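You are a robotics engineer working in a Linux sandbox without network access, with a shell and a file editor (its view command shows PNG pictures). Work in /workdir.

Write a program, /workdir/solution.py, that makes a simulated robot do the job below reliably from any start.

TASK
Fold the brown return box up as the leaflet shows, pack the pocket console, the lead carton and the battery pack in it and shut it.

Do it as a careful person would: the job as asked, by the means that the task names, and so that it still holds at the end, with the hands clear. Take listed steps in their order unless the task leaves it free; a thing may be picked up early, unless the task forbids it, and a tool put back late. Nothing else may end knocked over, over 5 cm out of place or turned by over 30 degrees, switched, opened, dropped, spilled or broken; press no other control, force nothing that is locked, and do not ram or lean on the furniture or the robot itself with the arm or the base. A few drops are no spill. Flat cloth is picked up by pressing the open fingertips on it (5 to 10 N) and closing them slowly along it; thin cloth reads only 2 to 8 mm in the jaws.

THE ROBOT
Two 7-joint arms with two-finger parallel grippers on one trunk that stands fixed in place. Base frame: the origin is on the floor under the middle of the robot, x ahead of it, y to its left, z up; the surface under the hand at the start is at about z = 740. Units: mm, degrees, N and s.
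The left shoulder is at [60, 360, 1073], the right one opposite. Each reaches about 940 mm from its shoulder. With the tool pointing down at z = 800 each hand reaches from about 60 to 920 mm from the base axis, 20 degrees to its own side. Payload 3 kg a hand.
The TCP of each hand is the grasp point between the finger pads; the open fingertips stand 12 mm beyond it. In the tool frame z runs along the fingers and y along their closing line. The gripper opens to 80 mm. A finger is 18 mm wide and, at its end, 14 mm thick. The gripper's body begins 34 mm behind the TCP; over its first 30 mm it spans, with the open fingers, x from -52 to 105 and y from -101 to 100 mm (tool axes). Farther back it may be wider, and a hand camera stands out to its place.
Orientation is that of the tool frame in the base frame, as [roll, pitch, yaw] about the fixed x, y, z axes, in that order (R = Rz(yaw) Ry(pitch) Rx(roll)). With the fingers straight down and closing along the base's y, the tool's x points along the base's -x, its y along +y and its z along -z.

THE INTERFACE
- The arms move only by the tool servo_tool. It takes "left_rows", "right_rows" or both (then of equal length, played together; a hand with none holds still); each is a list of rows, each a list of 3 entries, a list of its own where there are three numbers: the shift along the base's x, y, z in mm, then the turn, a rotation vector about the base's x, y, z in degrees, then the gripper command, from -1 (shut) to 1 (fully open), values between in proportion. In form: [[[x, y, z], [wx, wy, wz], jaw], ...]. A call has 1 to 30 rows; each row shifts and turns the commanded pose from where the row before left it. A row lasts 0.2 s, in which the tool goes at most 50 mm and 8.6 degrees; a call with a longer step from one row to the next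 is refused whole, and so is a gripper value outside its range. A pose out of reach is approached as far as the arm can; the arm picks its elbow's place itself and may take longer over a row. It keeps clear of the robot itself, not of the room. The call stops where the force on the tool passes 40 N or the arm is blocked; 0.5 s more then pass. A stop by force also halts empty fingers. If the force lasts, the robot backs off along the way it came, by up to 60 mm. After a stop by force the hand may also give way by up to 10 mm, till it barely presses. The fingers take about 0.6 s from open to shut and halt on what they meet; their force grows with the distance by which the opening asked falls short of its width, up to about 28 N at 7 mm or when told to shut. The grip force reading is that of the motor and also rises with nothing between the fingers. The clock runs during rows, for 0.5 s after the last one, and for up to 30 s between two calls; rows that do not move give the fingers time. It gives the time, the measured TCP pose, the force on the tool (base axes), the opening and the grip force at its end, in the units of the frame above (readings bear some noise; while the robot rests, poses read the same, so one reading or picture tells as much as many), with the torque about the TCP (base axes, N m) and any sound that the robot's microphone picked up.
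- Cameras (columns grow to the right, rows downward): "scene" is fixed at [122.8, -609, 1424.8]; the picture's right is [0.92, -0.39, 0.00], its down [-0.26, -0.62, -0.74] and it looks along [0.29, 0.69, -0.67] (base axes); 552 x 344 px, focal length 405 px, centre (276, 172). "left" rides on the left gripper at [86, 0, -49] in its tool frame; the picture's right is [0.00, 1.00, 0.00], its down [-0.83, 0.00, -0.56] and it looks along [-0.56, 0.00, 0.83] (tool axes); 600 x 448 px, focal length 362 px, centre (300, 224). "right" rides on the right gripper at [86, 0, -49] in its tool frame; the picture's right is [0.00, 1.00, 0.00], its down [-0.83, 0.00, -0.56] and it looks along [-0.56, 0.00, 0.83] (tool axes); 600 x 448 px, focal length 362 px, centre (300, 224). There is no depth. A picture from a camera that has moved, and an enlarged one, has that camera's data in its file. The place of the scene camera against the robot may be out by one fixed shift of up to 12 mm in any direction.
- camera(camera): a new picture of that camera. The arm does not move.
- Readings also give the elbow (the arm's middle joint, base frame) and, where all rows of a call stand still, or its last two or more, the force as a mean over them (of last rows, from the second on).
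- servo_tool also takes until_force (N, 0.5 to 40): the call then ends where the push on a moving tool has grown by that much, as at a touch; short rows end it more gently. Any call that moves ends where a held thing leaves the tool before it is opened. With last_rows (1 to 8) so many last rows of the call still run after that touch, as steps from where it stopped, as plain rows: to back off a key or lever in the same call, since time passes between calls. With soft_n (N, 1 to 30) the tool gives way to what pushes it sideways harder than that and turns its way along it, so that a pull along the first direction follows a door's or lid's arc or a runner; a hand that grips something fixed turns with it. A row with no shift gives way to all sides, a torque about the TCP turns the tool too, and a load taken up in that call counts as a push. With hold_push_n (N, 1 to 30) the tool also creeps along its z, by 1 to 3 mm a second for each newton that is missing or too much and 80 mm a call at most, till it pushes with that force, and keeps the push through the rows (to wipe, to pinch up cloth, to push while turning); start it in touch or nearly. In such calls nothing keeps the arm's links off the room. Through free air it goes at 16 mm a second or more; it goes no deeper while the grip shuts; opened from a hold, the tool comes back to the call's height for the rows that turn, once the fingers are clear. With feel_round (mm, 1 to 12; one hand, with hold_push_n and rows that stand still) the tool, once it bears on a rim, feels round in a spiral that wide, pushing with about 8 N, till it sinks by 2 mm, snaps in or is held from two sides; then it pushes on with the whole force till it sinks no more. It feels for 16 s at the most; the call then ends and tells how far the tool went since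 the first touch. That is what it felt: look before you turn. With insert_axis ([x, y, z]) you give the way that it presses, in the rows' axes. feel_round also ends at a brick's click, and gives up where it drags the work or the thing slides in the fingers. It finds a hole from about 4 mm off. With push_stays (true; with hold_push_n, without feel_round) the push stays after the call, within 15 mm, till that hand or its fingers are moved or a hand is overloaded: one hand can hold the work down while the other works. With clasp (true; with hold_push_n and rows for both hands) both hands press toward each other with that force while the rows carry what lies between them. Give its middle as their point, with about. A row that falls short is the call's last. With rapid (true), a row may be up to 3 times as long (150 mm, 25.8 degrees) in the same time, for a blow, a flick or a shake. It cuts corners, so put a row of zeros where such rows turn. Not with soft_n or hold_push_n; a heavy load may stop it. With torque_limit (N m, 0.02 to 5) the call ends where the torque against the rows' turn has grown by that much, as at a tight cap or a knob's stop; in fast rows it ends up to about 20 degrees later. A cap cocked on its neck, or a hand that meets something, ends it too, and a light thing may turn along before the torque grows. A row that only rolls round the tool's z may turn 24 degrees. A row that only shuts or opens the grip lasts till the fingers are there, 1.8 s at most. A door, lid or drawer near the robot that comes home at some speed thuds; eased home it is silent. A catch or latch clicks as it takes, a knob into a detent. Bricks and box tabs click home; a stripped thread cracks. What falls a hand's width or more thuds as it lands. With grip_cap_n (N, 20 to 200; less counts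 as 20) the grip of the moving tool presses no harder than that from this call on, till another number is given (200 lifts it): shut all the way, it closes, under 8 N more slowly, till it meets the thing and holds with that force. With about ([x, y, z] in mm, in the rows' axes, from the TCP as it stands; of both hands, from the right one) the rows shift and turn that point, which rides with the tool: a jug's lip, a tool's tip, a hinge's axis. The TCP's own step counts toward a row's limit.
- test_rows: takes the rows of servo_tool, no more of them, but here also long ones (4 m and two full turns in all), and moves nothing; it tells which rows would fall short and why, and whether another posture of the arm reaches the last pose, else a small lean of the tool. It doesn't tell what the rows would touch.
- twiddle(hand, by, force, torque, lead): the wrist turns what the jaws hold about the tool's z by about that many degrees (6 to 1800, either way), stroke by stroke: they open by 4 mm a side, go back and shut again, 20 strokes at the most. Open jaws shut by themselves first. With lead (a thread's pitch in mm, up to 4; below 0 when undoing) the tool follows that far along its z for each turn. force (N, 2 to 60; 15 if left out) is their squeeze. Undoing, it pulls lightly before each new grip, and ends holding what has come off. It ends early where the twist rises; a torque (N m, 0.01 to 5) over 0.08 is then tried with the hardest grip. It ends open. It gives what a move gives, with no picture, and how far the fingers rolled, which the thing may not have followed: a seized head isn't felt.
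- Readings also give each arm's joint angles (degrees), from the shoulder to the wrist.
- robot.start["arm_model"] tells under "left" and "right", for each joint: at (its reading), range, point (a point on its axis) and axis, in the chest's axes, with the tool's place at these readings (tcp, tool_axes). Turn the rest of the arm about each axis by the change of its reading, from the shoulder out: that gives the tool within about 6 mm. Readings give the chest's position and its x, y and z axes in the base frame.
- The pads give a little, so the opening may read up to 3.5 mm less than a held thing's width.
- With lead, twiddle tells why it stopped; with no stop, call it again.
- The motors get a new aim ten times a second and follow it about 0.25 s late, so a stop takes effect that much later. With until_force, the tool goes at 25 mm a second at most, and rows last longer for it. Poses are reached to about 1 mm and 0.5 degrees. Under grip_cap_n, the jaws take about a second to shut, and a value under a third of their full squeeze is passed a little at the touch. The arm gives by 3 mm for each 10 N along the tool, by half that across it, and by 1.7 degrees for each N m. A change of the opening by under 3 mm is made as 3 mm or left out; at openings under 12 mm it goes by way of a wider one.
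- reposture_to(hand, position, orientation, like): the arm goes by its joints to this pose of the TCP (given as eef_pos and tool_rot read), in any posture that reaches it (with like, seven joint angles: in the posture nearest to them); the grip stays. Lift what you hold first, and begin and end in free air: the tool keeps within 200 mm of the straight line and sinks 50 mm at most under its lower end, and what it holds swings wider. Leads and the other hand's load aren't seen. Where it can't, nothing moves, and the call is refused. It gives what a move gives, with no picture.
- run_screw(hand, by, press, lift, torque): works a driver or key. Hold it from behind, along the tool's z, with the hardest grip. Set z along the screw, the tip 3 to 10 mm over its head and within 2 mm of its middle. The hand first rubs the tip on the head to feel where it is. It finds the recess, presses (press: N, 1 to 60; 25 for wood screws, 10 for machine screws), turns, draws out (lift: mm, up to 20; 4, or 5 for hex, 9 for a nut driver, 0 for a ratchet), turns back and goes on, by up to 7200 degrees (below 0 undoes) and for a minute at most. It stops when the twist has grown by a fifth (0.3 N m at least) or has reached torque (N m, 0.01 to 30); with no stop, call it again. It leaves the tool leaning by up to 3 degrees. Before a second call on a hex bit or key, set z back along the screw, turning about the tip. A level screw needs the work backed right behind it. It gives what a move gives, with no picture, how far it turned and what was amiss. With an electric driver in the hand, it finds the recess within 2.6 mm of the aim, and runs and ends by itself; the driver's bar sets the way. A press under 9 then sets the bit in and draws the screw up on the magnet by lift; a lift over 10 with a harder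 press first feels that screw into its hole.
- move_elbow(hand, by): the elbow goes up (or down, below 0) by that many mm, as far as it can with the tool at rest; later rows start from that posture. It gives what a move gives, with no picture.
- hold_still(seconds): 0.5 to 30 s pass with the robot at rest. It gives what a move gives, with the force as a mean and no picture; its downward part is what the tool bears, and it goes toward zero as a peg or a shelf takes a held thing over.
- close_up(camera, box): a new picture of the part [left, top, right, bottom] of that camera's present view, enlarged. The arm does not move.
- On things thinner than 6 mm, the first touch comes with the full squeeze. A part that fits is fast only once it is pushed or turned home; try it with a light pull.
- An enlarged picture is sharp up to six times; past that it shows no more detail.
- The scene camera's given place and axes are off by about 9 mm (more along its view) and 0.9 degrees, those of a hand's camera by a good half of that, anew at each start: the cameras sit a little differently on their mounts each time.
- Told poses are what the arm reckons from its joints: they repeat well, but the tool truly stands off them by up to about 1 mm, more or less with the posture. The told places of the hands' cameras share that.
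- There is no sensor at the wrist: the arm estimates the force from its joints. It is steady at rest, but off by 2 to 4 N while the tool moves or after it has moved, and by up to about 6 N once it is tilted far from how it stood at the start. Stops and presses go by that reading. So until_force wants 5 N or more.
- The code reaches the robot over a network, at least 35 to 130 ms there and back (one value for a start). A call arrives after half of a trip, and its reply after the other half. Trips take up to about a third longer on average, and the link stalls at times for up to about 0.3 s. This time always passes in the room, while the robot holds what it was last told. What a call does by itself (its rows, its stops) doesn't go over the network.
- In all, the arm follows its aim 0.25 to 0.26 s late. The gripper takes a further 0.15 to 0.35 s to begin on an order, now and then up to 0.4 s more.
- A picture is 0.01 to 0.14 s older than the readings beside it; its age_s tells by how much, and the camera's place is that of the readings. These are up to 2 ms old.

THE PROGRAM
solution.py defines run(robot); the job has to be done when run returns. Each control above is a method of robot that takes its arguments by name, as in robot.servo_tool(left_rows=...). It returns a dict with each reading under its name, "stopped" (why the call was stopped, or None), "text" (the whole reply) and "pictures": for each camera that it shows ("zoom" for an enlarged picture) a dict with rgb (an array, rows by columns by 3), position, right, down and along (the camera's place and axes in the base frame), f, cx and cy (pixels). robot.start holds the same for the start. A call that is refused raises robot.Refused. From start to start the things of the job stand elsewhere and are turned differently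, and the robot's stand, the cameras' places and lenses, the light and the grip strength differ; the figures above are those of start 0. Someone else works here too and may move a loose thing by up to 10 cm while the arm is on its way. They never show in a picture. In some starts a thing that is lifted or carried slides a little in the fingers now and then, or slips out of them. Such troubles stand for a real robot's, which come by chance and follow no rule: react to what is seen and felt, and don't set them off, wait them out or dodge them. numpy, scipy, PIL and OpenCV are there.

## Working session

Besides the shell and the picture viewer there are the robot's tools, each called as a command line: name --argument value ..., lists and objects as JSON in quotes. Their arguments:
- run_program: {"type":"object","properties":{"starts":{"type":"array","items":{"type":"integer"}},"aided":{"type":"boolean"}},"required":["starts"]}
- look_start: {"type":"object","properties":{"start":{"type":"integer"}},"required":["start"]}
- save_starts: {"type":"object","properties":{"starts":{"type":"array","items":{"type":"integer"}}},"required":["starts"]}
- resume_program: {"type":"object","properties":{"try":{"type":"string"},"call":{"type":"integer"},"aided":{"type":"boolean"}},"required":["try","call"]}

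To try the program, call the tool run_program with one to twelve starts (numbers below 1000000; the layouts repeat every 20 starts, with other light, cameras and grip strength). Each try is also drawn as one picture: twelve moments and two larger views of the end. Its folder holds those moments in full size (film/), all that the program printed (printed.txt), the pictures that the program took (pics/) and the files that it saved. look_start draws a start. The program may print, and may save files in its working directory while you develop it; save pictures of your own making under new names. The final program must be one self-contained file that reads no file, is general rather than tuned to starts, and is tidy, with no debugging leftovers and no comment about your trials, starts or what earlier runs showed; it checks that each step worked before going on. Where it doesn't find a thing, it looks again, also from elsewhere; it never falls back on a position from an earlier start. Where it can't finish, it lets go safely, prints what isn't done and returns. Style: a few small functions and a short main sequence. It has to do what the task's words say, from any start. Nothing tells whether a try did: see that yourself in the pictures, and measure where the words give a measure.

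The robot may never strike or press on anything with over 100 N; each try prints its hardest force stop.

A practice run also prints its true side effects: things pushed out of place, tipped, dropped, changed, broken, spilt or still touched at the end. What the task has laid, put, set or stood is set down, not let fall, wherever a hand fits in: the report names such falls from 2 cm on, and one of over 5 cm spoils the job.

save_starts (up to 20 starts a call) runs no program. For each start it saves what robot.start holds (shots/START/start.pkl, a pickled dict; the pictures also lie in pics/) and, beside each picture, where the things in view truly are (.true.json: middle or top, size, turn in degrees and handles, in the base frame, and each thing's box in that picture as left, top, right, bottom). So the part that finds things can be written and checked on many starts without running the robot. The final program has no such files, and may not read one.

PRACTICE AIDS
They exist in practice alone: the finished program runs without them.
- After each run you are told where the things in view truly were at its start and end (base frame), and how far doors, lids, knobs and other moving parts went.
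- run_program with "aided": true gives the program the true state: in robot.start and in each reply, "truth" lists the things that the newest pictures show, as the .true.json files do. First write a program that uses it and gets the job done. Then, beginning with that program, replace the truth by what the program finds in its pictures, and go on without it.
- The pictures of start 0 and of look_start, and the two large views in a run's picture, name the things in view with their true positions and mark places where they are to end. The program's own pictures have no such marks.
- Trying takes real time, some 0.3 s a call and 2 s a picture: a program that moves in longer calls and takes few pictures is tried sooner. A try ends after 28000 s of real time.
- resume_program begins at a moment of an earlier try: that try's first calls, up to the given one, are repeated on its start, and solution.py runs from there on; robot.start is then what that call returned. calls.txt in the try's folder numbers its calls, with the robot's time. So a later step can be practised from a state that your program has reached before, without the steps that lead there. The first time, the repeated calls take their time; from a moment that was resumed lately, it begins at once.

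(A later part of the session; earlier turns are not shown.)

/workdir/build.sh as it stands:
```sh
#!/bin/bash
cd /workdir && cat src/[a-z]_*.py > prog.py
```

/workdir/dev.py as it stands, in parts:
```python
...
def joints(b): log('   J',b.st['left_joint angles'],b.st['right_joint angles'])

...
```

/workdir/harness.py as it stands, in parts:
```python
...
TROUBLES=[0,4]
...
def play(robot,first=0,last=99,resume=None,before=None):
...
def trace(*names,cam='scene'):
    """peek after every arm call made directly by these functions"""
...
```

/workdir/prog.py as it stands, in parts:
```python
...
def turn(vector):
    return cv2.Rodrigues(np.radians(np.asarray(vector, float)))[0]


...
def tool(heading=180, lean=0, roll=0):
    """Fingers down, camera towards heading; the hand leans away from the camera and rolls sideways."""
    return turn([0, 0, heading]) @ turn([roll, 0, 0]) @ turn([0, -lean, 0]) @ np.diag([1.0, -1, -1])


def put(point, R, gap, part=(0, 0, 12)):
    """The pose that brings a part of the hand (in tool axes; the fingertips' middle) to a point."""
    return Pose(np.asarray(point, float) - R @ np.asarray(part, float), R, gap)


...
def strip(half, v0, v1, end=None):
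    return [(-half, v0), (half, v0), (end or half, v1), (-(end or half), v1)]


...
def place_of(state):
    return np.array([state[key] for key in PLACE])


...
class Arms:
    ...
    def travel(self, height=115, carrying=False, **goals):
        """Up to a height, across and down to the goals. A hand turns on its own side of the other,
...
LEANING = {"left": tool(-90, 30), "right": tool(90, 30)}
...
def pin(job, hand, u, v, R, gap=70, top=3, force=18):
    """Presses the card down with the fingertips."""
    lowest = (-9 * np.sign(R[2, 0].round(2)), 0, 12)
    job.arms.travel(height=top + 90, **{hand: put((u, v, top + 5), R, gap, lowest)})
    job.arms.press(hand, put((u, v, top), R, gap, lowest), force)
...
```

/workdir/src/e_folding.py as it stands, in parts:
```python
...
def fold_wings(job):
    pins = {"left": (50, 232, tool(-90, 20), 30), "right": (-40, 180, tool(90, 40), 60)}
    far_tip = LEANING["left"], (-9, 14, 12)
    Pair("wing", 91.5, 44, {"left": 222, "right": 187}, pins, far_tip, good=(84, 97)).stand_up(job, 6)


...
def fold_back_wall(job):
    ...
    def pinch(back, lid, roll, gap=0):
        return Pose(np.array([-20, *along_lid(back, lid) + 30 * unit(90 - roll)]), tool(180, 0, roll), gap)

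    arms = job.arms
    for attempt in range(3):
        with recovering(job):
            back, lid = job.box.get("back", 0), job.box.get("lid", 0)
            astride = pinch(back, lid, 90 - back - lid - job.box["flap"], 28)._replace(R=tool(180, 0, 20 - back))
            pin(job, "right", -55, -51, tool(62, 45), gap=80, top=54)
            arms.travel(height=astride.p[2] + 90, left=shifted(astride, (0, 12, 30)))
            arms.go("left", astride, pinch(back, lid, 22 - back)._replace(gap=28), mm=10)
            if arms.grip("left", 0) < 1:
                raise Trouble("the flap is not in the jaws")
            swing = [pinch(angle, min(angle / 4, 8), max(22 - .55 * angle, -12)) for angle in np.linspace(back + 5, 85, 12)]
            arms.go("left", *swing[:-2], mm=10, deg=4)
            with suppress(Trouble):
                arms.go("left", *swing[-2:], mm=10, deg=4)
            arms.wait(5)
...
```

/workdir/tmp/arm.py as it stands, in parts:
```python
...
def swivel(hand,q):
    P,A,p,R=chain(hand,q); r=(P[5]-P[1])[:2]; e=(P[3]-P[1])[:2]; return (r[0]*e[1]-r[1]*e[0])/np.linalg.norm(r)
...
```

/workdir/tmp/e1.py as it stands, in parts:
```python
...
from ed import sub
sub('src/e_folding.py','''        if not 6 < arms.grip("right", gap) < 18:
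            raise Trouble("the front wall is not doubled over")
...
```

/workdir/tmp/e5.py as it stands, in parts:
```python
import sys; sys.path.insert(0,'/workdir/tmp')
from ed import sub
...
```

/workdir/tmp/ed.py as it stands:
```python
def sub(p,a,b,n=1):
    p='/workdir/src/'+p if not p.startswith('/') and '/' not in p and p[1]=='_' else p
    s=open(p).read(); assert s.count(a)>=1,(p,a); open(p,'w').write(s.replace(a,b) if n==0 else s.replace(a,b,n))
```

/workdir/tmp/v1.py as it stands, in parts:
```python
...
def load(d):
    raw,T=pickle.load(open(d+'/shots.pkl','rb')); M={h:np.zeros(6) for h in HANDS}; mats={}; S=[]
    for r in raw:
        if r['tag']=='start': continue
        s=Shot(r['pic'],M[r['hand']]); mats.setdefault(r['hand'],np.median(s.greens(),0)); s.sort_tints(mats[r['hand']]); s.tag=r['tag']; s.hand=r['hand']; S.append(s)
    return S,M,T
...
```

run_program --starts '[37,39,21]' --aided true

```text
start 37: the program ran to its end; ended at 955 s after 461 calls; force stops 1, the hardest at 40 N; side effects: none; picture: runs/107_start37/film.png
truly, at the start (base frame, mm): brown return box middle [473.0, 99.0, 741.0], turned 9.0 degrees; pocket console middle [501.0, -320.0, 757.0], turned 56.0 degrees; brown return box inside top [473.0, 100.0, 743.0], turned 9.0 degrees; lead carton middle [430.0, -266.0, 758.0], turned 49.0 degrees; battery pack middle [362.0, -215.0, 756.0], turned 59.0 degrees; order board middle [438.0, -272.0, 744.0], turned 53.0 degrees; brown return box right side middle [594.0, 117.0, 741.0], turned to 0.0 degrees (shut 90.0, open 0.0); box leaflet middle [750.0, 180.0, 873.0], turned -73.0 degrees; brown return box front wall middle [488.0, -2.0, 741.0], turned to -0.0 degrees (shut 90.0, open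 0.0); brown return box right front ear middle [609.0, 16.0, 741.0], turned to -0.0 degrees (shut 90.0, open 0.0); brown return box back wall middle [457.0, 200.0, 741.0], turned to -0.0 degrees (shut 90.0, open 0.0); brown return box right back ear middle [578.0, 218.0, 741.0], turned to 0.0 degrees (shut 90.0, open 0.0); brown return box wall top middle [492.0, -31.0, 741.0], turned to -0.0 degrees (shut 90.0, open 0.0); red power lead middle [577.0, -574.0, 743.0]; brown return box inner wall middle [497.0, -59.0, 741.0], turned to -0.0 degrees (shut 90.0, open 0.0); brown return box left side middle [352.0, 80.0, 741.0], turned to 0.0 degrees (shut 90.0, open 0.0)
truly, at the end (base frame, mm): brown return box middle [431.0, 38.0, 741.0], turned 5.0 degrees; brown return box inside top [431.0, 40.0, 743.0], turned 5.0 degrees; brown return box wall top middle [438.0, -35.0, 792.0], turned to 92.8 degrees (shut 90.0, open 0.0); brown return box lid middle [430.0, 45.0, 790.0], turned to 94.0 degrees (shut 90.0, open 0.0); brown return box front wall middle [438.0, -38.0, 767.0], turned to 89.4 degrees (shut 90.0, open 0.0); order board middle [438.0, -272.0, 744.0], turned 53.0 degrees; brown return box inner wall middle [437.0, -31.0, 767.0], turned to 86.4 degrees (shut 90.0, open 0.0); brown return box lid flap middle [437.0, -27.0, 767.0], turned to 85.8 degrees (shut 90.0, open 0.0); brown return box back wall middle [424.0, 115.0, 767.0], turned to 87.6 degrees (shut 90.0, open 0.0); brown return box left lid wing middle [340.0, 34.0, 771.0], turned to 92.0 degrees (shut 90.0, open 0.0); brown return box left side middle [335.0, 29.0, 767.0], turned to 89.5 degrees (shut 90.0, open 0.0); brown return box right side middle [527.0, 47.0, 767.0], turned to 89.5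 degrees (shut 90.0, open 0.0); box leaflet middle [771.0, 182.0, 873.0], turned -77.0 degrees
truly, parts that move: brown return box right side turns from 90 (shut) to 0 (open) degrees: 0 at the start, 0 to 154.4 on the way, 89.5 at the end; brown return box front wall turns from 90 (shut) to 0 (open) degrees: -0 at the start, -1.3 to 90.5 on the way, 89.4 at the end; brown return box right front ear turns from 90 (shut) to 0 (open) degrees: -0 at the start, -57.5 to 144.9 on the way, 89.6 at the end; brown return box back wall turns from 90 (shut) to 0 (open) degrees: -0 at the start, -1.9 to 90.5 on the way, 87.6 at the end; brown return box right back ear turns from 90 (shut) to 0 (open) degrees: 0 at the start, -55.7 to 145 on the way, 89.4 at the end; brown return box wall top turns from 90 (shut) to 0 (open) degrees: -0 at the start, -0.1 to 93.8 on the way, 92.8 at the end; brown return box inner wall turns from 90 (shut) to 0 (open) degrees: -0 at the start, -0 to 108.6 on the way, 86.4 at the end; brown return box left side turns from 90 (shut) to 0 (open) degrees: 0 at the start, 0 to 148.2 on the way, 89.5 at the end

start 39: the program ran to its end; ended at 989 s after 487 calls; force stops 0; side effects: none; picture: runs/107_start39/film.png
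truly, at the start (base frame, mm): brown return box middle [512.0, 194.0, 741.0], turned -27.0 degrees; pocket console middle [424.0, -169.0, 757.0], turned -64.0 degrees; brown return box inside top [513.0, 196.0, 743.0], turned -27.0 degrees; lead carton middle [507.0, -133.0, 758.0], turned -71.0 degrees; battery pack middle [585.0, -99.0, 756.0], turned -61.0 degrees; brown return box right back ear middle [667.0, 231.0, 741.0], turned to 0.0 degrees (shut 90.0, open 0.0); brown return box back wall middle [558.0, 286.0, 741.0], turned to -0.0 degrees (shut 90.0, open 0.0); brown return box right lid wing middle [702.0, 326.0, 741.0], turned to 0.0 degrees (shut 90.0, open 0.0); brown return box right side middle [622.0, 140.0, 741.0], turned to 0.0 degrees (shut 90.0, open 0.0); brown return box lid middle [601.0, 373.0, 741.0], turned to 0.0 degrees (shut 90.0, open 0.0); order board middle [497.0, -137.0, 744.0], turned -67.0 degrees; yellow cloth middle [799.0, -263.0, 766.0], its own corners [[800.0, -281.0, 741.0], [791.0, -158.0, 741.0], [777.0, -343.0, 755.0], [820.0, -377.0, 741.0]], 20% lying open; brown return box lid flap middle [643.0, 455.0, 741.0], turned to 0.0 degrees (shut 90.0, open 0.0); brown return box left back ear middle [449.0, 340.0, 741.0], turned to 0.0 degrees (shut 90.0, open 0.0); box leaflet middle [885.0, 104.0, 873.0], turned -92.0 degrees; brown return box left lid wing middle [503.0, 425.0, 741.0], turned to 0.0 degrees (shut 90.0, open 0.0)
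truly, at the end (base frame, mm): brown return box middle [488.0, 143.0, 741.0], turned 5.0 degrees; brown return box inside top [488.0, 145.0, 743.0], turned 5.0 degrees; brown return box wall top middle [494.0, 70.0, 792.0], turned to 90.8 degrees (shut 90.0, open 0.0); order board middle [498.0, -137.0, 744.0], turned -67.0 degrees; brown return box lid middle [487.0, 150.0, 791.0], turned to 93.8 degrees (shut 90.0, open 0.0); brown return box front wall middle [494.0, 67.0, 767.0], turned to 89.4 degrees (shut 90.0, open 0.0); brown return box inner wall middle [494.0, 74.0, 767.0], turned to 88.4 degrees (shut 90.0, open 0.0); brown return box lid flap middle [493.0, 78.0, 768.0], turned to 85.9 degrees (shut 90.0, open 0.0); brown return box back wall middle [481.0, 221.0, 767.0], turned to 87.6 degrees (shut 90.0, open 0.0); brown return box left lid wing middle [396.0, 140.0, 771.0], turned to 90.9 degrees (shut 90.0, open 0.0); brown return box right lid wing middle [579.0, 155.0, 771.0], turned to 90.0 degrees (shut 90.0, open 0.0); brown return box left side middle [392.0, 135.0, 767.0], turned to 90.9 degrees (shut 90.0, open 0.0); brown return box right side middle [584.0, 152.0, 767.0], turned to 89.5 degrees (shut 90.0, open 0.0); yellow cloth middle [799.0, -263.0, 766.0], its own corners [[800.0, -281.0, 741.0], [791.0, -158.0, 741.0], [777.0, -343.0, 755.0], [820.0, -377.0, 741.0]], 20% lying open; box leaflet middle [885.0, 104.0, 873.0], turned -92.0 degrees
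truly, parts that move: brown return box right back ear turns from 90 (shut) to 0 (open) degrees: 0 at the start, -55 to 145 on the way, 89.5 at the end; brown return box back wall turns from 90 (shut) to 0 (open) degrees: -0 at the start, -2 to 90.5 on the way, 87.6 at the end; brown return box right lid wing turns from 90 (shut) to 0 (open) degrees: 0 at the start, 0 to 158.1 on the way, 90 at the end; brown return box right side turns from 90 (shut) to 0 (open) degrees: 0 at the start, 0 to 154.1 on the way, 89.5 at the end; brown return box lid turns from 90 (shut) to 0 (open) degrees: 0 at the start, -0.3 to 93.8 on the way, 93.8 at the end; brown return box lid flap turns from 90 (shut) to 0 (open) degrees: 0 at the start, 0 to 114.1 on the way, 85.9 at the end; brown return box left back ear turns from 90 (shut) to 0 (open) degrees: 0 at the start, -24.8 to 145.3 on the way, 89.5 at the end; brown return box left lid wing turns from 90 (shut) to 0 (open) degrees: 0 at the start, 0 to 156 on the way, 90.9 at the end

start 21: the program ran to its end; ended at 916 s after 460 calls; force stops 1, the hardest at 40 N; side effects: none; picture: runs/107_start21/film.png
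truly, at the start (base frame, mm): brown return box middle [436.0, 37.0, 741.0], turned 3.0 degrees; pocket console middle [572.0, -422.0, 757.0], turned -9.0 degrees; brown return box inside top [436.0, 38.0, 743.0], turned 3.0 degrees; lead carton middle [591.0, -334.0, 758.0], turned -16.0 degrees; battery pack middle [608.0, -250.0, 756.0], turned -6.0 degrees; brown return box back wall middle [431.0, 139.0, 741.0], turned to -0.0 degrees (shut 90.0, open 0.0); brown return box right side middle [558.0, 43.0, 741.0], turned to 0.0 degrees (shut 90.0, open 0.0); brown return box right back ear middle [553.0, 145.0, 741.0], turned to 0.0 degrees (shut 90.0, open 0.0); brown return box front wall middle [441.0, -66.0, 741.0], turned to -0.0 degrees (shut 90.0, open 0.0); brown return box lid middle [426.0, 236.0, 741.0], turned to 0.0 degrees (shut 90.0, open 0.0); brown return box right front ear middle [563.0, -59.0, 741.0], turned to -0.0 degrees (shut 90.0, open 0.0); brown return box left side middle [314.0, 30.0, 741.0], turned to -0.0 degrees (shut 90.0, open 0.0); brown return box right lid wing middle [537.0, 245.0, 741.0], turned to 0.0 degrees (shut 90.0, open 0.0); brown return box left back ear middle [309.0, 132.0, 741.0], turned to 0.0 degrees (shut 90.0, open 0.0); brown return box wall top middle [443.0, -94.0, 741.0], turned to -0.0 degrees (shut 90.0, open 0.0); order board middle [588.0, -343.0, 744.0], turned -12.0 degrees
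truly, at the end (base frame, mm): brown return box middle [485.0, 36.0, 741.0], turned 5.0 degrees; brown return box inside top [485.0, 37.0, 743.0], turned 5.0 degrees; brown return box wall top middle [492.0, -38.0, 792.0], turned to 92.6 degrees (shut 90.0, open 0.0); brown return box lid middle [485.0, 43.0, 790.0], turned to 94.1 degrees (shut 90.0, open 0.0); brown return box front wall middle [492.0, -41.0, 767.0], turned to 89.4 degrees (shut 90.0, open 0.0); brown return box inner wall middle [491.0, -34.0, 767.0], turned to 86.6 degrees (shut 90.0, open 0.0); brown return box lid flap middle [491.0, -29.0, 767.0], turned to 85.6 degrees (shut 90.0, open 0.0); brown return box back wall middle [479.0, 113.0, 767.0], turned to 87.6 degrees (shut 90.0, open 0.0); brown return box left lid wing middle [394.0, 32.0, 771.0], turned to 91.2 degrees (shut 90.0, open 0.0); brown return box right lid wing middle [576.0, 48.0, 771.0], turned to 90.2 degrees (shut 90.0, open 0.0); brown return box left side middle [389.0, 27.0, 767.0], turned to 89.5 degrees (shut 90.0, open 0.0); brown return box right side middle [582.0, 44.0, 767.0], turned to 89.5 degrees (shut 90.0, open 0.0); order board middle [589.0, -343.0, 744.0], turned -12.0 degrees; box leaflet middle [869.0, -23.0, 873.0], turned -72.0 degrees; yellow cloth middle [799.0, -413.0, 766.0], its own corners [[800.0, -431.0, 741.0], [791.0, -308.0, 741.0], [777.0, -493.0, 755.0], [820.0, -527.0, 741.0]], 20% lying open
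truly, parts that move: brown return box back wall turns from 90 (shut) to 0 (open) degrees: -0 at the start, -1.1 to 90.5 on the way, 87.6 at the end; brown return box right side turns from 90 (shut) to 0 (open) degrees: 0 at the start, 0 to 154.6 on the way, 89.5 at the end; brown return box right back ear turns from 90 (shut) to 0 (open) degrees: 0 at the start, -55.5 to 144.7 on the way, 89.4 at the end; brown return box front wall turns from 90 (shut) to 0 (open) degrees: -0 at the start, -0.9 to 90.5 on the way, 89.4 at the end; brown return box lid turns from 90 (shut) to 0 (open) degrees: 0 at the start, -0.1 to 94.1 on the way, 94.1 at the end; brown return box right front ear turns from 90 (shut) to 0 (open) degrees: -0 at the start, -58.4 to 144.5 on the way, 89.6 at the end; brown return box left side turns from 90 (shut) to 0 (open) degrees: -0 at the start, -0 to 148.1 on the way, 89.5 at the end; brown return box right lid wing turns from 90 (shut) to 0 (open) degrees: 0 at the start, 0 to 158.6 on the way, 90.2 at the end
```

```bash
cd /workdir && ./ll 3
```

```text
#### 107_start21
|=0 @0|#20 (435,36,3) 
=1 @20|#28 
=2 @28|#50 ns=31|#71 ns=19 fs=35|#90 fs=92|#110 ns=87
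=3 @110|#132 |#152 
=4 @152|#168 top=30(17) inner=3(15)| #178 l:JOLT40 <roll_strip:846>|#214 ns=90 front=90 top=94(88) inner=86(92)
=5 @214|#224 (482,39,3) 
=6 @224|#253 flap=54
=7 @253|#275 |#299 fw=32(28)|#319 fw=93|#336 nw=92 fw=90
=8 @336|#358 fs=90 back=36 lid=5 flap=37
=9 @358|#362 | #371 r:left-tool <pack:1073/<genexpr>:1073/set_down:1043>|PRINT Looking again: a move was stopped: stopped in row 5 (right hand): the held thing left the |#380 |#397 |#414 |#431 
=10 @431|#460 back=88 lid=94(108) flap=86
=11 @460|
#### 107_start37
|=0 @0|#19 (473,98,9) 
=1 @19|#28 (448,76,11) 
=2 @28|#48 ns=32|#68 ns=19 fs=35|#84 fs=91|#102 ns=88
=3 @102|#125 |#145 
=4 @145|#162 top=32(18)|#207 ns=90 front=90 top=94(88) inner=85(92)
=5 @207|#217 (427,45,3) 
=6 @217|#248 flap=56
=7 @248|#268 |#292 fw=33(29)| #301 MOVED  leaflet (17,1,0)| #301 l:JOLT40 <overbend:702>|PRINT Looking again: a move was stopped: stopped in row 5 (left hand): the force on the tool pas|#315 |#335 fw=93|#353 nw=93 fw=90
=8 @353|#375 back=35 lid=6 flap=38
=9 @375|#379 |#396 |#414 |#431 
=10 @431|#461 back=88 lid=94(109) flap=86
=11 @461|
#### 107_start39
|=0 @0|#20 (512,193,-27) 
=1 @20|#28 (508,202,-11) 
=2 @28|#48 ns=31|#70 ns=19 fs=34|#89 fs=91|#107 ns=87
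=3 @107|#126 |#148 
=4 @148|#164 top=30(15) inner=3(15)|#245 ns=90 front=89 top=91 inner=88(92)
=5 @245|#254 (481,145,4) 
=6 @254|#283 flap=56
=7 @283|#304 |#329 top=89 inner=90 fw=32(27)|#350 fw=93|#368 nw=91 fw=90
=8 @368|#395 back=34 lid=13 flap=36(40)
=9 @395|#400 |#420 |#439 |#458 
=10 @458|#487 back=88 lid=94(107) flap=86
=11 @487|
```

```bash
cd /workdir && cat tmp/arm.py; python3 tmp/arm.py 15 105_start14 107_start37 | head -40; ls runs | tail -42 | tr '\n' ' '
```

```text
"""capsule clearances from joints.txt"""
import sys,pickle,json,glob; sys.path.insert(0,'/workdir')
from prog import *
np.set_printoptions(precision=0,suppress=True,linewidth=200)
ST=pickle.load(open('/workdir/shots/5/start.pkl','rb'))
def chain(hand,q):
    m=ST['arm_model'][hand]; R=np.eye(3); t=np.zeros(3); P=[];A=[]
    for p,a,d in zip(np.array(m['point']),np.array(m['axis']),np.array(q)-np.array(m['at'])):
        P.append(R@p+t+[0,0,1073]); A.append(R@a); o=turn(a*d); t=R@(p-o@p)+t; R=R@o
    return np.array(P),np.array(A),R@m['tcp']+t+[0,0,1073],R@np.array(m['tool_axes']).T
def balls(hand,q):
    P,A,p,R=chain(hand,q); out=[]; A[4]*=SIDE[hand]
    def cap(name,a,b,r): out.extend((name,a+(b-a)*k,r) for k in np.linspace(0,1,int(np.linalg.norm(b-a)/25)+2))
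    cap('upper',P[1],P[2],62); cap('elbow',P[3]-55*A[3],P[3]+55*A[3],60)
    e=P[5]+384*A[4]; cap('fore',e,e-150*A[4],58); cap('fore',e-150*A[4],P[5],40)
    cap('fore',e-200*A[4]+70*A[5],P[5]+80*A[5],32); cap('wrist',P[5]+75*A[5],P[5]-10*A[5],50)
    z=R[:,2]; cap('flange',p-250*z,p-130*z,46); cap('hand',p-65*z-78*R[:,1],p-65*z+78*R[:,1],27); cap('cam',p-70*z,p-72*z+88*R[:,0],22)
    return [o[0] for o in out],np.array([o[1] for o in out]),np.array([o[2] for o in out])
def gap(ql,qr):
    nl,pl,rl=balls('left',ql); nr,pr,rr=balls('right',qr)
    d=np.linalg.norm(pl[:,None]-pr,axis=2)-rl[:,None]-rr; i,j=np.unravel_index(d.argmin(),d.shape); k=(pl[:,1]+rl).argmax()
    return d[i,j],nl[i]+'-'+nr[j],pl[k,1]+rl[k],nl[k]
def swivel(hand,q):
    P,A,p,R=chain(hand,q); r=(P[5]-P[1])[:2]; e=(P[3]-P[1])[:2]; return (r[0]*e[1]-r[1]*e[0])/np.linalg.norm(r)
I=lambda x:'('+','.join(f'{v:.0f}' for v in x)+')'
if __name__=='__main__':
    for run in sys.argv[2:]:
        rows=[json.loads(l) for l in open(f'/workdir/runs/{run}/joints.txt')]; print('##',run)
        res=[]
        for a,b in zip([rows[0]]+rows,rows):
            g=[gap(*(np.array(a[i])*(1-k)+np.array(b[i])*k for i in (3,4))) for k in ((1,.75,.5,.25) if np.abs(np.subtract(a[3:5],b[3:5])).max()>12 else (1,))]
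            res.append((b,min(g),max(g,key=lambda x:x[2])))
        if sys.argv[1]=='all':
            for b,g,w in res: print(b[0],b[1][:6],b[2][-32:],I(b[3]),I(b[4]),f'sw {swivel("left",b[3]):.0f} {swivel("right",b[4]):.0f} gap {g[0]:.0f} {g[1]} y {w[2]:.0f} {w[3]}')
        else:
            seen={}
            for b,g,w in sorted(res,key=lambda r:r[1][0]):
                if g[0]<float(sys.argv[1]) and g[1] not in('hand-hand','cam-hand','hand-cam','cam-cam') and not seen.get(b[2][:14]): seen[b[2][:14]]=1; print(' ',b[0],b[2][:44],f'{g[0]:.0f} {g[1]} sw {swivel("left",b[3]):.0f} {swivel("right",b[4]):.0f}')
            b,g,w=max(res,key=lambda r:r[2][2]); print('  ymax',f'{w[2]:.0f} {w[3]}',b[0],b[2][:40],'elbow moves',sum(r[1]=='move_elbow' for r in rows),'repostures',sum(r[1]=='reposture_to' for r in rows),'max swivel',*[f'{max(abs(swivel(h,r[3+i])) for r in rows):.0f}' for i,h in enumerate(HANDS)])
## 105_start14
  ymax 684 elbow 276 <fold_flap:920> elbow moves 16 repostures 5 max swivel 218 228
## 107_start37
  ymax 709 fore 240 <fold_flap:920> elbow moves 12 repostures 7 max swivel 230 139
086_start0 086_start1 086_start2 086_start3 087_start1 088_start2 089_start2 090_start3 091_start4 091_start5 091_start6 091_start7 092_start5 093_start5 094_start4 094_start5 094_start6 094_start8 095_start10 095_start11 095_start12 095_start9 096_start12 097_start12 098_start12 099_start12 100_start12 101_start12 102_start12 103_start11 104_start11 105_start13 105_start14 105_start15 105_start16 106_start21 106_start37 106_start38 106_start39 107_start21 107_start37 107_start39 
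```

```bash
cd /workdir && python3 tmp/arm.py all 105_start14 | awk '$1>=236 && $1<=282' | cut -c1-190; grep -n "25[2-5]" runs/105_start14/log.txt | cut -c1-260
```

```text
236 servo_ <fold_flap:914/pin:651> (34,-23,-40,142,-14,81,8) (40,40,16,111,52,12,88) sw 84 -43 gap 148 hand-wrist y 554 elbow
237 servo_ <fold_flap:914/pin:651> (34,-23,-40,142,-14,81,8) (38,45,18,108,54,10,84) sw 83 -53 gap 155 hand-wrist y 553 elbow
238 servo_ <fold_flap:914/pin:651> (34,-23,-40,142,-14,81,8) (38,45,18,108,53,10,84) sw 84 -52 gap 155 hand-wrist y 554 elbow
239 servo_ <fold_flap:914/pin:652> (34,-23,-40,142,-14,81,8) (38,46,18,108,54,9,83) sw 84 -54 gap 156 hand-wrist y 554 elbow
240 servo_ <fold_flap:914/pin:652> (34,-23,-40,142,-14,81,8) (38,46,18,108,54,9,83) sw 84 -54 gap 156 hand-wrist y 554 elbow
241 servo_ <fold_flap:914/pin:652> (34,-23,-40,142,-14,81,8) (38,46,18,108,54,9,83) sw 84 -54 gap 156 hand-wrist y 554 elbow
242 servo_ p:916/pry_up:692/catch_edge:679> (16,14,-4,165,20,6,-4) (38,46,18,108,54,9,83) sw -6 -54 gap -2 hand-cam y 515 elbow
243 servo_ p:916/pry_up:692/catch_edge:679> (16,13,-4,165,20,6,-4) (38,46,18,108,54,9,83) sw -6 -54 gap 32 hand-cam y 436 elbow
244 servo_ 2/catch_edge:680/touch_down:672> (14,16,-2,164,21,4,-5) (38,46,18,108,54,9,83) sw -3 -54 gap 36 hand-cam y 435 elbow
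245 servo_ 2/catch_edge:680/touch_down:673> (13,17,-0,164,22,3,-5) (38,46,18,108,54,9,83) sw -1 -54 gap 38 hand-cam y 435 elbow
246 servo_ p:916/pry_up:692/catch_edge:681> (14,17,-0,164,22,3,-5) (38,46,18,108,54,9,83) sw -1 -54 gap 37 hand-cam y 433 elbow
247 servo_ p:916/pry_up:692/catch_edge:684> (13,17,0,164,17,3,0) (38,46,18,108,54,9,83) sw 1 -54 gap 34 hand-cam y 435 elbow
248 servo_ <fold_flap:916/pry_up:693> (19,11,-5,165,14,8,4) (38,46,18,108,54,10,83) sw -5 -54 gap 24 hand-cam y 435 elbow
249 servo_ <fold_flap:916/pry_up:694> (16,10,-5,166,13,8,1) (38,46,18,108,54,10,83) sw -5 -54 gap 29 hand-cam y 444 elbow
250 servo_ p:916/pry_up:695/touch_down:672> (12,15,-1,165,17,4,-2) (38,46,18,108,54,10,83) sw -1 -54 gap 36 hand-cam y 441 elbow
251 servo_ p:916/pry_up:695/touch_down:673> (12,16,0,164,17,3,-2) (38,46,18,108,54,10,83) sw 0 -54 gap 38 hand-cam y 440 elbow
252 servo_ <fold_flap:916/pry_up:696> (13,17,0,164,17,3,-0) (38,46,18,108,54,10,83) sw 1 -54 gap 35 hand-cam y 435 elbow
253 servo_ <fold_flap:916/pry_up:696> (13,17,0,164,17,3,-0) (38,46,18,108,54,10,83) sw 1 -54 gap 34 hand-cam y 435 elbow
254 servo_ <fold_flap:916/pry_up:696> (13,17,0,164,17,3,-0) (38,46,18,108,54,10,83) sw 1 -54 gap 35 hand-cam y 434 elbow
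255 servo_ <fold_flap:913/let_go:1191> (13,17,0,164,17,3,-0) (38,46,18,108,54,10,83) sw 1 -54 gap 35 hand-cam y 434 elbow
256 servo_ <fold_flap:913/let_go:1194> (13,17,0,164,17,3,-0) (43,28,11,115,46,21,97) sw 1 -21 gap 45 hand-hand y 434 elbow
257 servo_ <fold_flap:913/let_go:1195> (13,17,0,164,17,3,-0) (35,15,11,129,52,25,86) sw 1 -14 gap 70 flange-cam y 434 elbow
258 servo_ <fold_flap:913/let_go:1194> (18,-17,-10,168,-4,33,16) (35,15,11,129,52,25,87) sw 17 -14 gap 109 hand-cam y 493 elbow
259 servo_ <fold_flap:913/let_go:1195> (7,-25,-18,168,-12,40,4) (35,15,11,129,52,25,87) sw 43 -14 gap 187 hand-cam y 532 wrist
260 servo_ <fold_flap:921/look:502> (7,-25,-18,168,-12,40,4) (25,-8,15,146,18,36,-62) sw 43 11 gap 219 hand-cam y 534 wrist
261 servo_ <fold_flap:921/look:502> (25,-11,-3,136,10,77,21) (25,-8,15,146,18,36,-62) sw 3 11 gap 115 hand-flange y 503 wrist
262 servo_ <fold_flap:921/look:502> (25,-11,-3,135,10,77,21) (25,-8,15,146,18,36,-61) sw 3 11 gap 117 hand-flange y 465 elbow
265 servo_ d_flap:914/pin:651/give_way:260> (12,-19,-19,142,-7,80,2) (25,-8,15,146,18,36,-62) sw 36 11 gap 176 hand-flange y 539 wrist
266 servo_ <fold_flap:914/pin:651> (12,-19,-19,142,-7,80,2) (34,46,22,109,48,8,86) sw 36 -63 gap 158 hand-wrist y 539 wrist
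267 servo_ <fold_flap:914/pin:651> (12,-19,-19,142,-7,80,2) (34,46,22,109,48,8,86) sw 36 -63 gap 159 hand-wrist y 539 wrist
268 servo_ <fold_flap:914/pin:651> (12,-19,-19,142,-7,80,2) (35,46,21,109,48,8,86) sw 36 -63 gap 159 hand-wrist y 539 wrist
269 servo_ <fold_flap:914/pin:652> (12,-19,-19,142,-7,80,2) (35,46,21,109,48,9,86) sw 36 -62 gap 160 hand-wrist y 539 wrist
270 servo_ <fold_flap:914/pin:652> (12,-19,-19,142,-7,80,2) (35,47,21,109,48,8,86) sw 36 -63 gap 160 hand-wrist y 539 wrist
271 servo_ <fold_flap:914/pin:652> (12,-19,-19,142,-7,80,2) (35,47,21,108,48,8,86) sw 36 -63 gap 160 hand-wrist y 539 wrist
272 servo_ <fold_flap:917> (20,1,-12,168,4,15,8) (35,47,21,108,48,8,86) sw -2 -63 gap 27 hand-cam y 508 wrist
273 servo_ <fold_flap:918/touch_down:672> (13,15,-1,164,19,5,-3) (35,47,21,108,48,8,86) sw -1 -63 gap 25 hand-cam y 453 elbow
274 servo_ <fold_flap:918/touch_down:673> (12,16,0,164,19,4,-3) (35,47,21,108,48,8,86) sw 0 -63 gap 36 hand-cam y 439 elbow
275 servo_ <fold_flap:919> (-68,37,55,160,-61,12,48) (35,47,21,108,48,9,86) sw 170 -63 gap 19 hand-hand y 650 elbow
276 servo_ <fold_flap:920> (-115,42,94,167,-44,35,26) (35,47,21,108,48,8,86) sw 216 -63 gap 21 hand-cam y 684 elbow
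277 servo_ <fold_flap:921/look:502> (-116,42,94,167,-43,36,26) (19,15,27,128,-0,30,-35) sw 218 -32 gap 64 hand-cam y 683 fore
278 servo_ <fold_flap:921/look:502> (-116,42,94,167,-43,36,26) (10,-9,30,146,22,36,-65) sw 218 23 gap 200 hand-hand y 683 fore
279 servo_ <fold_flap:921/look:502> (-85,30,112,135,-13,78,44) (10,-9,30,146,22,36,-65) sw 146 23 gap 117 hand-flange y 668 elbow
280 move_e lap:921/look:502/lift_elbow:268> (-103,18,127,135,-1,76,32) (10,-9,30,146,22,36,-65) sw 76 23 gap 117 hand-flange y 575 elbow
281 repost d_flap:921/look:502/untwist:276> (41,-11,-18,135,8,77,24) (10,-9,30,146,22,36,-65) sw 19 23 gap 116 hand-flange y 489 elbow
282 repost d_flap:921/look:502/untwist:276> (41,-11,-18,135,8,77,24) (93,-13,-55,147,-4,34,-46) sw 19 -58 gap 116 hand-flange y 479 elbow
20: #252 l:the arm was blocked (arm near the other arm) <fold_flap:916/pry_up:696>
21: #253 l:the arm was blocked (arm near the other arm) <fold_flap:916/pry_up:696>
22: #254 l:the arm was blocked (arm near the other arm) <fold_flap:916/pry_up:696>
```

```bash
cd /workdir && for r in 106_start39 107_start39 106_start37 106_start21; do echo $r; awk '$4=="camera"{printf "%s ",$1} $4=="hold_still"{printf "w%s ",$1}' runs/$r/calls.txt; echo; done; python3 tmp/arm.py all 107_start39 | awk '$1>=178 && $1<=192 || $1>=358 && $1<=392' | cut -c1-150
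```

```text
106_start39
3 4 8 9 13 15 17 20 21 28 29 47 48 70 71 w84 88 89 w99 105 106 w113 w120 126 127 w133 w139 145 146 w157 162 163 w175 208 209 218 219 247 248 268 269 294 295 w308 316 317 w329 337 338 356 357 373 374 w387 395 396 401 402 407 410 423 424 426 428 441 442 444 447 460 461 491 492 
107_start39
3 4 7 8 11 14 16 19 20 27 28 47 48 69 70 w83 88 89 w100 106 107 w114 w120 125 126 w134 w141 147 148 w159 163 164 w177 244 245 253 254 282 283 303 304 328 329 w342 349 350 w359 367 368 w384 394 395 399 400 404 407 419 420 423 425 438 439 442 446 457 458 486 487 
106_start37
3 4 7 8 11 13 15 19 20 27 28 36 37 56 57 77 78 w91 96 97 w107 114 115 w122 w129 135 136 w143 w149 155 156 w170 175 176 w188 219 220 229 230 253 254 276 277 298 299 331 332 355 356 381 382 403 404 423 424 w439 444 445 w455 462 463 w476 484 485 488 489 491 493 505 506 508 510 522 523 525 528 539 540 569 570 
106_start21
3 4 7 8 12 14 16 20 21 28 29 48 49 69 70 w82 88 89 w100 108 109 w117 w123 131 132 w139 w146 151 152 w164 169 170 w183 216 217 226 227 256 257 277 278 300 301 w315 321 322 w331 338 339 w351 358 359 363 364 366 368 380 381 383 385 397 398 400 403 416 417 420 423 435 436 438 440 453 454 482 483 
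178 servo_ <roll_strip:849> (2,33,-3,127,63,54,24) (54,42,-2,103,2,34,62) sw -8 4 gap 22 cam-hand y 495 flange
179 servo_ <roll_strip:850> (2,33,-3,127,63,54,24) (54,42,-2,104,2,34,62) sw -8 4 gap 28 cam-hand y 496 flange
180 servo_ <> (2,32,-3,128,62,54,24) (54,42,-2,104,2,34,62) sw -8 4 gap 28 cam-hand y 493 flange
181 servo_ <seat_tabs:874/hover:859> (2,32,-3,128,62,54,24) (54,42,-1,105,2,33,62) sw -8 4 gap 34 cam-hand y 493 flange
182 servo_ <seat_tabs:874/hover:859> (2,32,-3,128,62,54,24) (54,42,-1,105,2,33,62) sw -8 4 gap 36 cam-hand y 495 flange
183 servo_ <seat_tabs:874/hover:860> (2,32,-3,128,62,54,24) (54,42,-1,105,2,32,61) sw -8 4 gap 36 cam-hand y 494 flange
184 servo_ <seat_tabs:877> (2,32,-3,128,62,54,24) (54,42,-2,106,2,32,62) sw -8 5 gap 39 cam-hand y 495 flange
185 servo_ <seat_tabs:877> (2,32,-3,128,62,54,24) (54,42,-2,106,2,32,62) sw -8 5 gap 39 cam-hand y 495 flange
186 servo_ <seat_tabs:877> (2,32,-3,128,62,54,24) (54,42,-2,106,2,32,62) sw -8 5 gap 39 cam-hand y 495 flange
187 servo_ eat_tabs:881/press_and_rock:865> (2,32,-3,128,62,54,24) (54,42,-2,105,2,32,62) sw -8 5 gap 38 cam-hand y 495 flange
188 servo_ eat_tabs:881/press_and_rock:865> (2,32,-3,128,62,54,24) (54,42,-2,105,2,33,62) sw -8 5 gap 38 cam-hand y 495 flange
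189 servo_ eat_tabs:881/press_and_rock:866> (2,32,-3,128,62,54,24) (54,42,-2,105,2,32,62) sw -8 4 gap 37 cam-hand y 495 flange
190 servo_ eat_tabs:881/press_and_rock:867> (2,32,-3,128,62,54,25) (54,43,-2,104,1,33,62) sw -8 4 gap 37 cam-hand y 495 flange
191 servo_ eat_tabs:881/press_and_rock:867> (2,32,-3,128,62,54,25) (53,43,-1,106,2,30,61) sw -8 3 gap 38 cam-hand y 494 flange
192 servo_ eat_tabs:881/press_and_rock:868> (2,32,-3,128,62,54,24) (54,43,-1,106,2,31,61) sw -8 3 gap 38 cam-hand y 494 flange
358 servo_ <overbend:705> (2,28,-7,131,50,31,45) (51,62,18,71,-15,41,-26) sw -16 -37 gap 18 hand-hand y 517 flange
359 hold_s <overbend:706/wait:294> (2,28,-7,131,50,31,45) (51,62,18,71,-15,41,-26) sw -16 -37 gap 18 hand-hand y 517 flange
360 servo_ <overbend:707> (2,28,-7,131,50,31,45) (52,47,20,86,-15,41,-20) sw -16 -43 gap 23 hand-hand y 517 flange
361 servo_ <release:730> (3,28,-7,131,50,31,46) (52,47,20,86,-15,41,-20) sw -17 -43 gap 45 wrist-hand y 517 flange
362 servo_ <release:731> (3,28,-7,131,50,31,46) (52,47,20,86,-15,41,-20) sw -17 -43 gap 46 wrist-hand y 517 flange
363 servo_ <look:502> (-0,8,-16,125,-2,70,-11) (21,14,25,120,2,39,-45) sw -11 -28 gap 60 cam-hand y 605 wrist
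364 servo_ <look:502> (10,-6,-5,130,3,79,8) (21,14,25,120,2,39,-45) sw 3 -28 gap 115 hand-flange y 566 wrist
365 servo_ <look:502> (10,-6,-6,130,3,79,8) (21,14,25,120,2,39,-46) sw 3 -27 gap 117 hand-flange y 475 elbow
366 repost <look:502/untwist:276> (10,-6,-6,130,3,79,8) (-4,20,51,120,-13,40,-35) sw 3 -71 gap 115 hand-flange y 475 elbow
369 servo_ k_wall:948/pin:651/give_way:260> (6,-8,-9,132,-0,80,2) (-4,20,51,120,-13,40,-35) sw 7 -71 gap 181 hand-flange y 512 wrist
370 servo_ <fold_back_wall:948/pin:651> (6,-8,-9,132,-0,80,2) (-12,53,71,135,46,-33,92) sw 7 -217 gap 103 hand-hand y 512 wrist
371 servo_ <fold_back_wall:948/pin:651> (6,-8,-9,132,-0,80,2) (-1,53,52,135,18,-33,118) sw 7 -190 gap 187 hand-cam y 511 wrist
372 move_e wall:948/pin:651/lift_elbow:268> (6,-8,-9,132,-0,80,2) (-1,53,52,135,18,-33,118) sw 7 -190 gap 215 hand-cam y 511 wrist
373 servo_ <fold_back_wall:948/pin:651> (6,-8,-9,132,-0,80,2) (-1,53,52,135,18,-33,118) sw 7 -190 gap 215 hand-cam y 511 wrist
374 servo_ <fold_back_wall:948/pin:652> (6,-8,-9,132,-0,80,2) (-1,54,51,135,17,-33,118) sw 7 -192 gap 218 hand-cam y 511 wrist
375 servo_ <fold_back_wall:948/pin:652> (6,-8,-9,132,-0,80,2) (-1,54,51,135,17,-34,118) sw 7 -192 gap 219 hand-cam y 511 wrist
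376 servo_ <fold_back_wall:948/pin:652> (6,-8,-9,132,-0,80,2) (-0,54,51,135,17,-34,117) sw 7 -192 gap 219 hand-cam y 511 wrist
377 servo_ <fold_back_wall:948/pin:652> (6,-8,-9,132,-0,80,2) (-0,54,51,135,17,-34,117) sw 7 -190 gap 218 hand-cam y 511 wrist
378 servo_ <fold_back_wall:949> (4,14,-18,150,53,31,-57) (-0,54,51,134,16,-34,117) sw -24 -190 gap 188 hand-cam y 574 flange
379 servo_ <fold_back_wall:950> (3,20,-13,147,62,30,-63) (-0,54,51,134,16,-34,117) sw -24 -190 gap 233 hand-cam y 565 flange
380 servo_ <fold_back_wall:951> (2,20,-13,147,62,30,-64) (-0,54,51,134,16,-34,117) sw -24 -190 gap 235 hand-cam y 566 flange
381 servo_ <fold_back_wall:954> (14,-11,0,150,-15,46,30) (-1,54,51,134,16,-33,117) sw -0 -191 gap 74 hand-cam y 505 flange
382 servo_ <fold_back_wall:954> (15,-11,2,148,-14,48,33) (-1,54,51,134,16,-34,117) sw -2 -191 gap 62 hand-cam y 464 elbow
383 servo_ <fold_back_wall:956> (18,-8,6,144,-13,50,37) (-1,54,51,134,16,-34,117) sw -4 -192 gap 47 hand-cam y 451 elbow
384 hold_s <fold_back_wall:957/wait:294> (18,-8,6,144,-13,50,37) (-1,54,51,134,16,-34,117) sw -4 -191 gap 49 hand-cam y 452 elbow
385 servo_ <fold_back_wall:958> (10,-11,-4,155,-14,38,23) (-0,54,51,134,16,-34,117) sw 5 -191 gap 54 hand-cam y 477 elbow
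386 servo_ <fold_back_wall:959> (10,-11,-4,155,-14,38,22) (-0,54,51,134,16,-34,117) sw 5 -191 gap 107 hand-cam y 477 elbow
387 servo_ <fold_back_wall:960> (13,-19,-7,152,-13,49,21) (-0,54,51,134,16,-34,117) sw 13 -191 gap 139 hand-cam y 490 elbow
388 servo_ <fold_back_wall:962/look:502> (13,-19,-7,152,-13,49,21) (-14,22,63,121,-23,43,-4) sw 13 -90 gap 38 hand-hand y 490 elbow
389 servo_ <fold_back_wall:962/look:502> (13,-19,-7,152,-13,49,21) (-18,29,67,118,-28,44,-26) sw 13 -116 gap 117 hand-hand y 489 elbow
390 servo_ <fold_back_wall:962/look:502> (15,-6,-11,130,3,80,9) (-17,30,66,118,-29,43,-25) sw 6 -117 gap 117 hand-flange y 487 elbow
391 move_e all:962/look:502/lift_elbow:268> (15,-6,-11,130,3,80,9) (1,18,45,120,-8,39,-39) sw 6 -58 gap 114 hand-flange y 477 elbow
392 servo_ <fold_back_wall:962/look:502> (15,-6,-11,130,3,80,9) (1,18,46,119,-8,40,-39) sw 6 -59 gap 115 hand-flange y 477 elbow
```

```bash
cd /workdir && cat > tmp/lim.py <<'E'
import sys,json,glob,re,collections; sys.path.insert(0,'/workdir/tmp'); from arm import *
rng={h:np.array(ST['arm_model'][h]['range']) for h in HANDS}
if len(sys.argv)<2 or sys.argv[1]=='r': print(rng['left'].tolist(),rng['right'].tolist())
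for run in sys.argv[2:] or [d.split('/')[-2] for d in sorted(glob.glob('/workdir/runs/*/joints.txt')) if d.split('/')[-2][:3] in('094','095','105','107')]:
    rows=[json.loads(l) for l in open(f'/workdir/runs/{run}/joints.txt')]; out={}
    for r in rows:
        key=re.sub(r':\d+','',r[2]).strip('<>').split('/'); key='/'.join(key[:2])[:22]
        for i,h in enumerate(HANDS):
            q=np.array(r[3+i]); m=np.minimum(q-rng[h][:,0],rng[h][:,1]-q); j=m.argmin()
            if m[j]<float(sys.argv[1] if sys.argv[1]!='r' else 6) and j!=3 and (h,j) not in out: out[h,j]=f'{h[0]}{j+1}={q[j]:.0f}@{r[0]}{key}'
    print(run,*out.values())
E
python3 tmp/lim.py r; for r in $(ls -d runs/094* runs/095* runs/105* runs/107*); do python3 - $r <<'E'
import sys,json,pickle,os; sys.path.insert(0,'/workdir/tmp'); from arm import *
r=sys.argv[1]
if os.path.exists(r+'/job8.pkl'):
    b=pickle.load(open(r+'/job8.pkl','rb'))['box']; rows=[json.loads(l) for l in open(r+'/joints.txt')]
    a=[x for x in rows if 'fold_back_wall' in x[2] and 'pin' in x[2]]; s=[x for x in rows if 'swing_lid' in x[2] and 'pin' in x[2]]
    print(r[5:],I(place_of(b)),*[f"{I(x[-1][4])} sw{swivel('right',x[-1][4]):.0f}" for x in (a,s) if x])
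E
done
```

```text
[[-164.0, 164.0], [-99.0, 99.0], [-164.0, 164.0], [6.0, 174.0], [-164.0, 164.0], [-33.0, 179.0], [-209.0, 119.0]] [[-164.0, 164.0], [-99.0, 99.0], [-164.0, 164.0], [6.0, 174.0], [-164.0, 164.0], [-33.0, 179.0], [-209.0, 119.0]]
094_start4 r7=116@176fold_ear
094_start5
094_start6 l7=116@16survey
094_start8
095_start10
095_start11
095_start12
095_start9 r7=115@222fold_flap/pin
105_start13 r7=117@223fold_flap/pin
105_start14
105_start15 r7=115@230fold_flap/pin
105_start16
107_start21
107_start37
107_start39 r7=115@256fold_flap/pin r6=-33@370fold_back_wall/pin
094_start4 (440,183,5) (59,30,-2,120,154,17,18) sw5
094_start5 (465,68,5) (53,22,-7,136,144,27,20) sw14 (41,35,-18,128,107,74,21) sw50
094_start6 (513,58,5) (58,26,-16,132,135,30,29) sw34 (6,39,15,120,91,58,23) sw-44
094_start8 (440,183,4) (60,30,-3,120,156,17,17) sw6
095_start10 (534,89,5) (55,29,-12,125,132,26,33) sw27 (37,42,-15,115,104,73,28) sw44
095_start11 (532,116,5) (60,32,-15,122,132,26,36) sw36 (23,41,2,112,99,62,27) sw-7
095_start12 (463,170,5) (53,31,1,119,152,16,17) sw-3 (6,38,20,124,93,56,20) sw-57
095_start9 (491,148,6) (59,31,-8,121,141,21,29) sw18 (16,41,16,115,99,53,24) sw-48
105_start13 (468,170,5) (50,31,4,119,150,16,17) sw-9 (14,42,23,116,102,49,21) sw-66
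105_start14 (434,-16,5) (36,14,2,149,141,32,12) sw-3 (-17,34,31,137,85,54,14) sw-88
105_start15 (504,142,6) (40,32,9,118,141,16,19) sw-22 (19,41,12,114,99,56,25) sw-34
105_start16 (466,122,5) (39,27,11,126,150,18,11) sw-24 (16,38,14,122,103,56,20) sw-40
107_start21 (487,38,5) (33,22,8,136,139,25,16) sw-14 (-2,37,22,126,90,56,20) sw-64
107_start37 (432,42,5) (66,19,-19,144,145,32,21) sw32 (26,31,-4,134,102,69,16) sw11
107_start39 (490,147,5) (-0,54,51,135,17,-34,117) sw-190 (44,40,-14,117,112,69,27) sw41
```

```bash
cd /workdir && cat tmp/ed.py && python3 - <<'E'
import sys; sys.path.insert(0,'tmp')
from ed import sub
sub('src/e_folding.py','''    pins = {"left": (50, 232, tool(-90, 20), 30), "right": (-40, 180, tool(90, 40), 60)}
    far_tip = LEANING["left"], (-9, 14, 12)
''','''    pins = {"left": (50, 232, tool(-90, 20), 30), "right": (-45, 180, tool(90, 40), 50)}
    far_tip = turn([0, 2.5, 0]) @ LEANING["left"], (-9, -32, 12), 64
''')
sub('src/e_folding.py','''            pin(job, "right", -55, -51, tool(62, 45), gap=80, top=54)
''','''            arms.travel(height=150, right=put((-55, -51, 130), tool(100, 45), 80))
            pin(job, "right", -55, -51, tool(62, 45), gap=80, top=54)
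''')
E
./build.sh; cat > solution.py <<'E'
import sys; sys.path.insert(0,'/workdir')
from harness import *
def run(robot):
    TROUBLES[1]=9
    play(robot,7,9,resume='107_start37',before=lambda job: trace('overbend'))
E
```

```text
def sub(p,a,b,n=1):
    p='/workdir/src/'+p if not p.startswith('/') and '/' not in p and p[1]=='_' else p
    s=open(p).read(); assert s.count(a)>=1,(p,a); open(p,'w').write(s.replace(a,b) if n==0 else s.replace(a,b,n))
```

resume_program --try "107_start37" --call 248 --aided true

```text
start 37: the program ran to its end; ended at 737 s after 120 calls; force stops 0; side effects: none; picture: runs/108_start37/film.png
truly, at the start (base frame, mm): brown return box middle [473.0, 99.0, 741.0], turned 9.0 degrees; pocket console middle [501.0, -320.0, 757.0], turned 56.0 degrees; brown return box inside top [473.0, 100.0, 743.0], turned 9.0 degrees; lead carton middle [430.0, -266.0, 758.0], turned 49.0 degrees; battery pack middle [362.0, -215.0, 756.0], turned 59.0 degrees; order board middle [438.0, -272.0, 744.0], turned 53.0 degrees; brown return box right side middle [594.0, 117.0, 741.0], turned to 0.0 degrees (shut 90.0, open 0.0); box leaflet middle [750.0, 180.0, 873.0], turned -73.0 degrees; brown return box front wall middle [488.0, -2.0, 741.0], turned to -0.0 degrees (shut 90.0, open 0.0); brown return box right front ear middle [609.0, 16.0, 741.0], turned to -0.0 degrees (shut 90.0, open 0.0); brown return box back wall middle [457.0, 200.0, 741.0], turned to -0.0 degrees (shut 90.0, open 0.0); brown return box right back ear middle [578.0, 218.0, 741.0], turned to 0.0 degrees (shut 90.0, open 0.0); brown return box wall top middle [492.0, -31.0, 741.0], turned to -0.0 degrees (shut 90.0, open 0.0); red power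 lead middle [577.0, -574.0, 743.0]; brown return box inner wall middle [497.0, -59.0, 741.0], turned to -0.0 degrees (shut 90.0, open 0.0); brown return box left side middle [352.0, 80.0, 741.0], turned to 0.0 degrees (shut 90.0, open 0.0)
truly, at the end (base frame, mm): brown return box middle [431.0, 42.0, 741.0], turned 4.0 degrees; pocket console middle [501.0, -320.0, 757.0], turned 56.0 degrees; brown return box inside top [431.0, 44.0, 743.0], turned 4.0 degrees; lead carton middle [430.0, -266.0, 758.0], turned 49.0 degrees; battery pack middle [362.0, -215.0, 756.0], turned 59.0 degrees; brown return box lid flap middle [414.0, 270.0, 887.0], turned to 37.6 degrees (shut 90.0, open 0.0); brown return box wall top middle [437.0, -31.0, 792.0], turned to 92.4 degrees (shut 90.0, open 0.0); brown return box inner wall middle [437.0, -28.0, 767.0], turned to 86.8 degrees (shut 90.0, open 0.0); brown return box front wall middle [437.0, -35.0, 767.0], turned to 89.4 degrees (shut 90.0, open 0.0); brown return box lid middle [418.0, 213.0, 818.0], turned to 7.1 degrees (shut 90.0, open 0.0); brown return box left lid wing middle [328.0, 196.0, 835.0], turned to 92.9 degrees (shut 90.0, open 0.0); brown return box left front ear middle [370.0, -36.0, 767.0], turned to 89.6 degrees (shut 90.0, open 0.0); brown return box right lid wing middle [511.0, 210.0, 835.0], turned to 89.9 degrees (shut 90.0, open 0.0); brown return box left side middle [335.0, 34.0, 767.0], turned to 89.6 degrees (shut 90.0, open 0.0); brown return box right side middle [528.0, 49.0, 767.0], turned to 89.5 degrees (shut 90.0, open 0.0); brown return box left back ear middle [357.0, 112.0, 767.0], turned to 85.1 degrees (shut 90.0, open 0.0)
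truly, parts that move: brown return box right side turns from 90 (shut) to 0 (open) degrees: 0 at the start, 0 to 154.4 on the way, 89.5 at the end; brown return box front wall turns from 90 (shut) to 0 (open) degrees: -0 at the start, -1.3 to 90.5 on the way, 89.4 at the end; brown return box right front ear turns from 90 (shut) to 0 (open) degrees: -0 at the start, -57.5 to 144.9 on the way, 89.6 at the end; brown return box back wall turns from 90 (shut) to 0 (open) degrees: -0 at the start, -1.9 to 77.4 on the way, 34.8 at the end; brown return box right back ear turns from 90 (shut) to 0 (open) degrees: 0 at the start, -55.7 to 145 on the way, 82 at the end; brown return box wall top turns from 90 (shut) to 0 (open) degrees: -0 at the start, -0.1 to 93.8 on the way, 92.4 at the end; brown return box inner wall turns from 90 (shut) to 0 (open) degrees: -0 at the start, -0 to 108.6 on the way, 86.8 at the end; brown return box left side turns from 90 (shut) to 0 (open) degrees: 0 at the start, 0 to 148.2 on the way, 89.6 at the end
```

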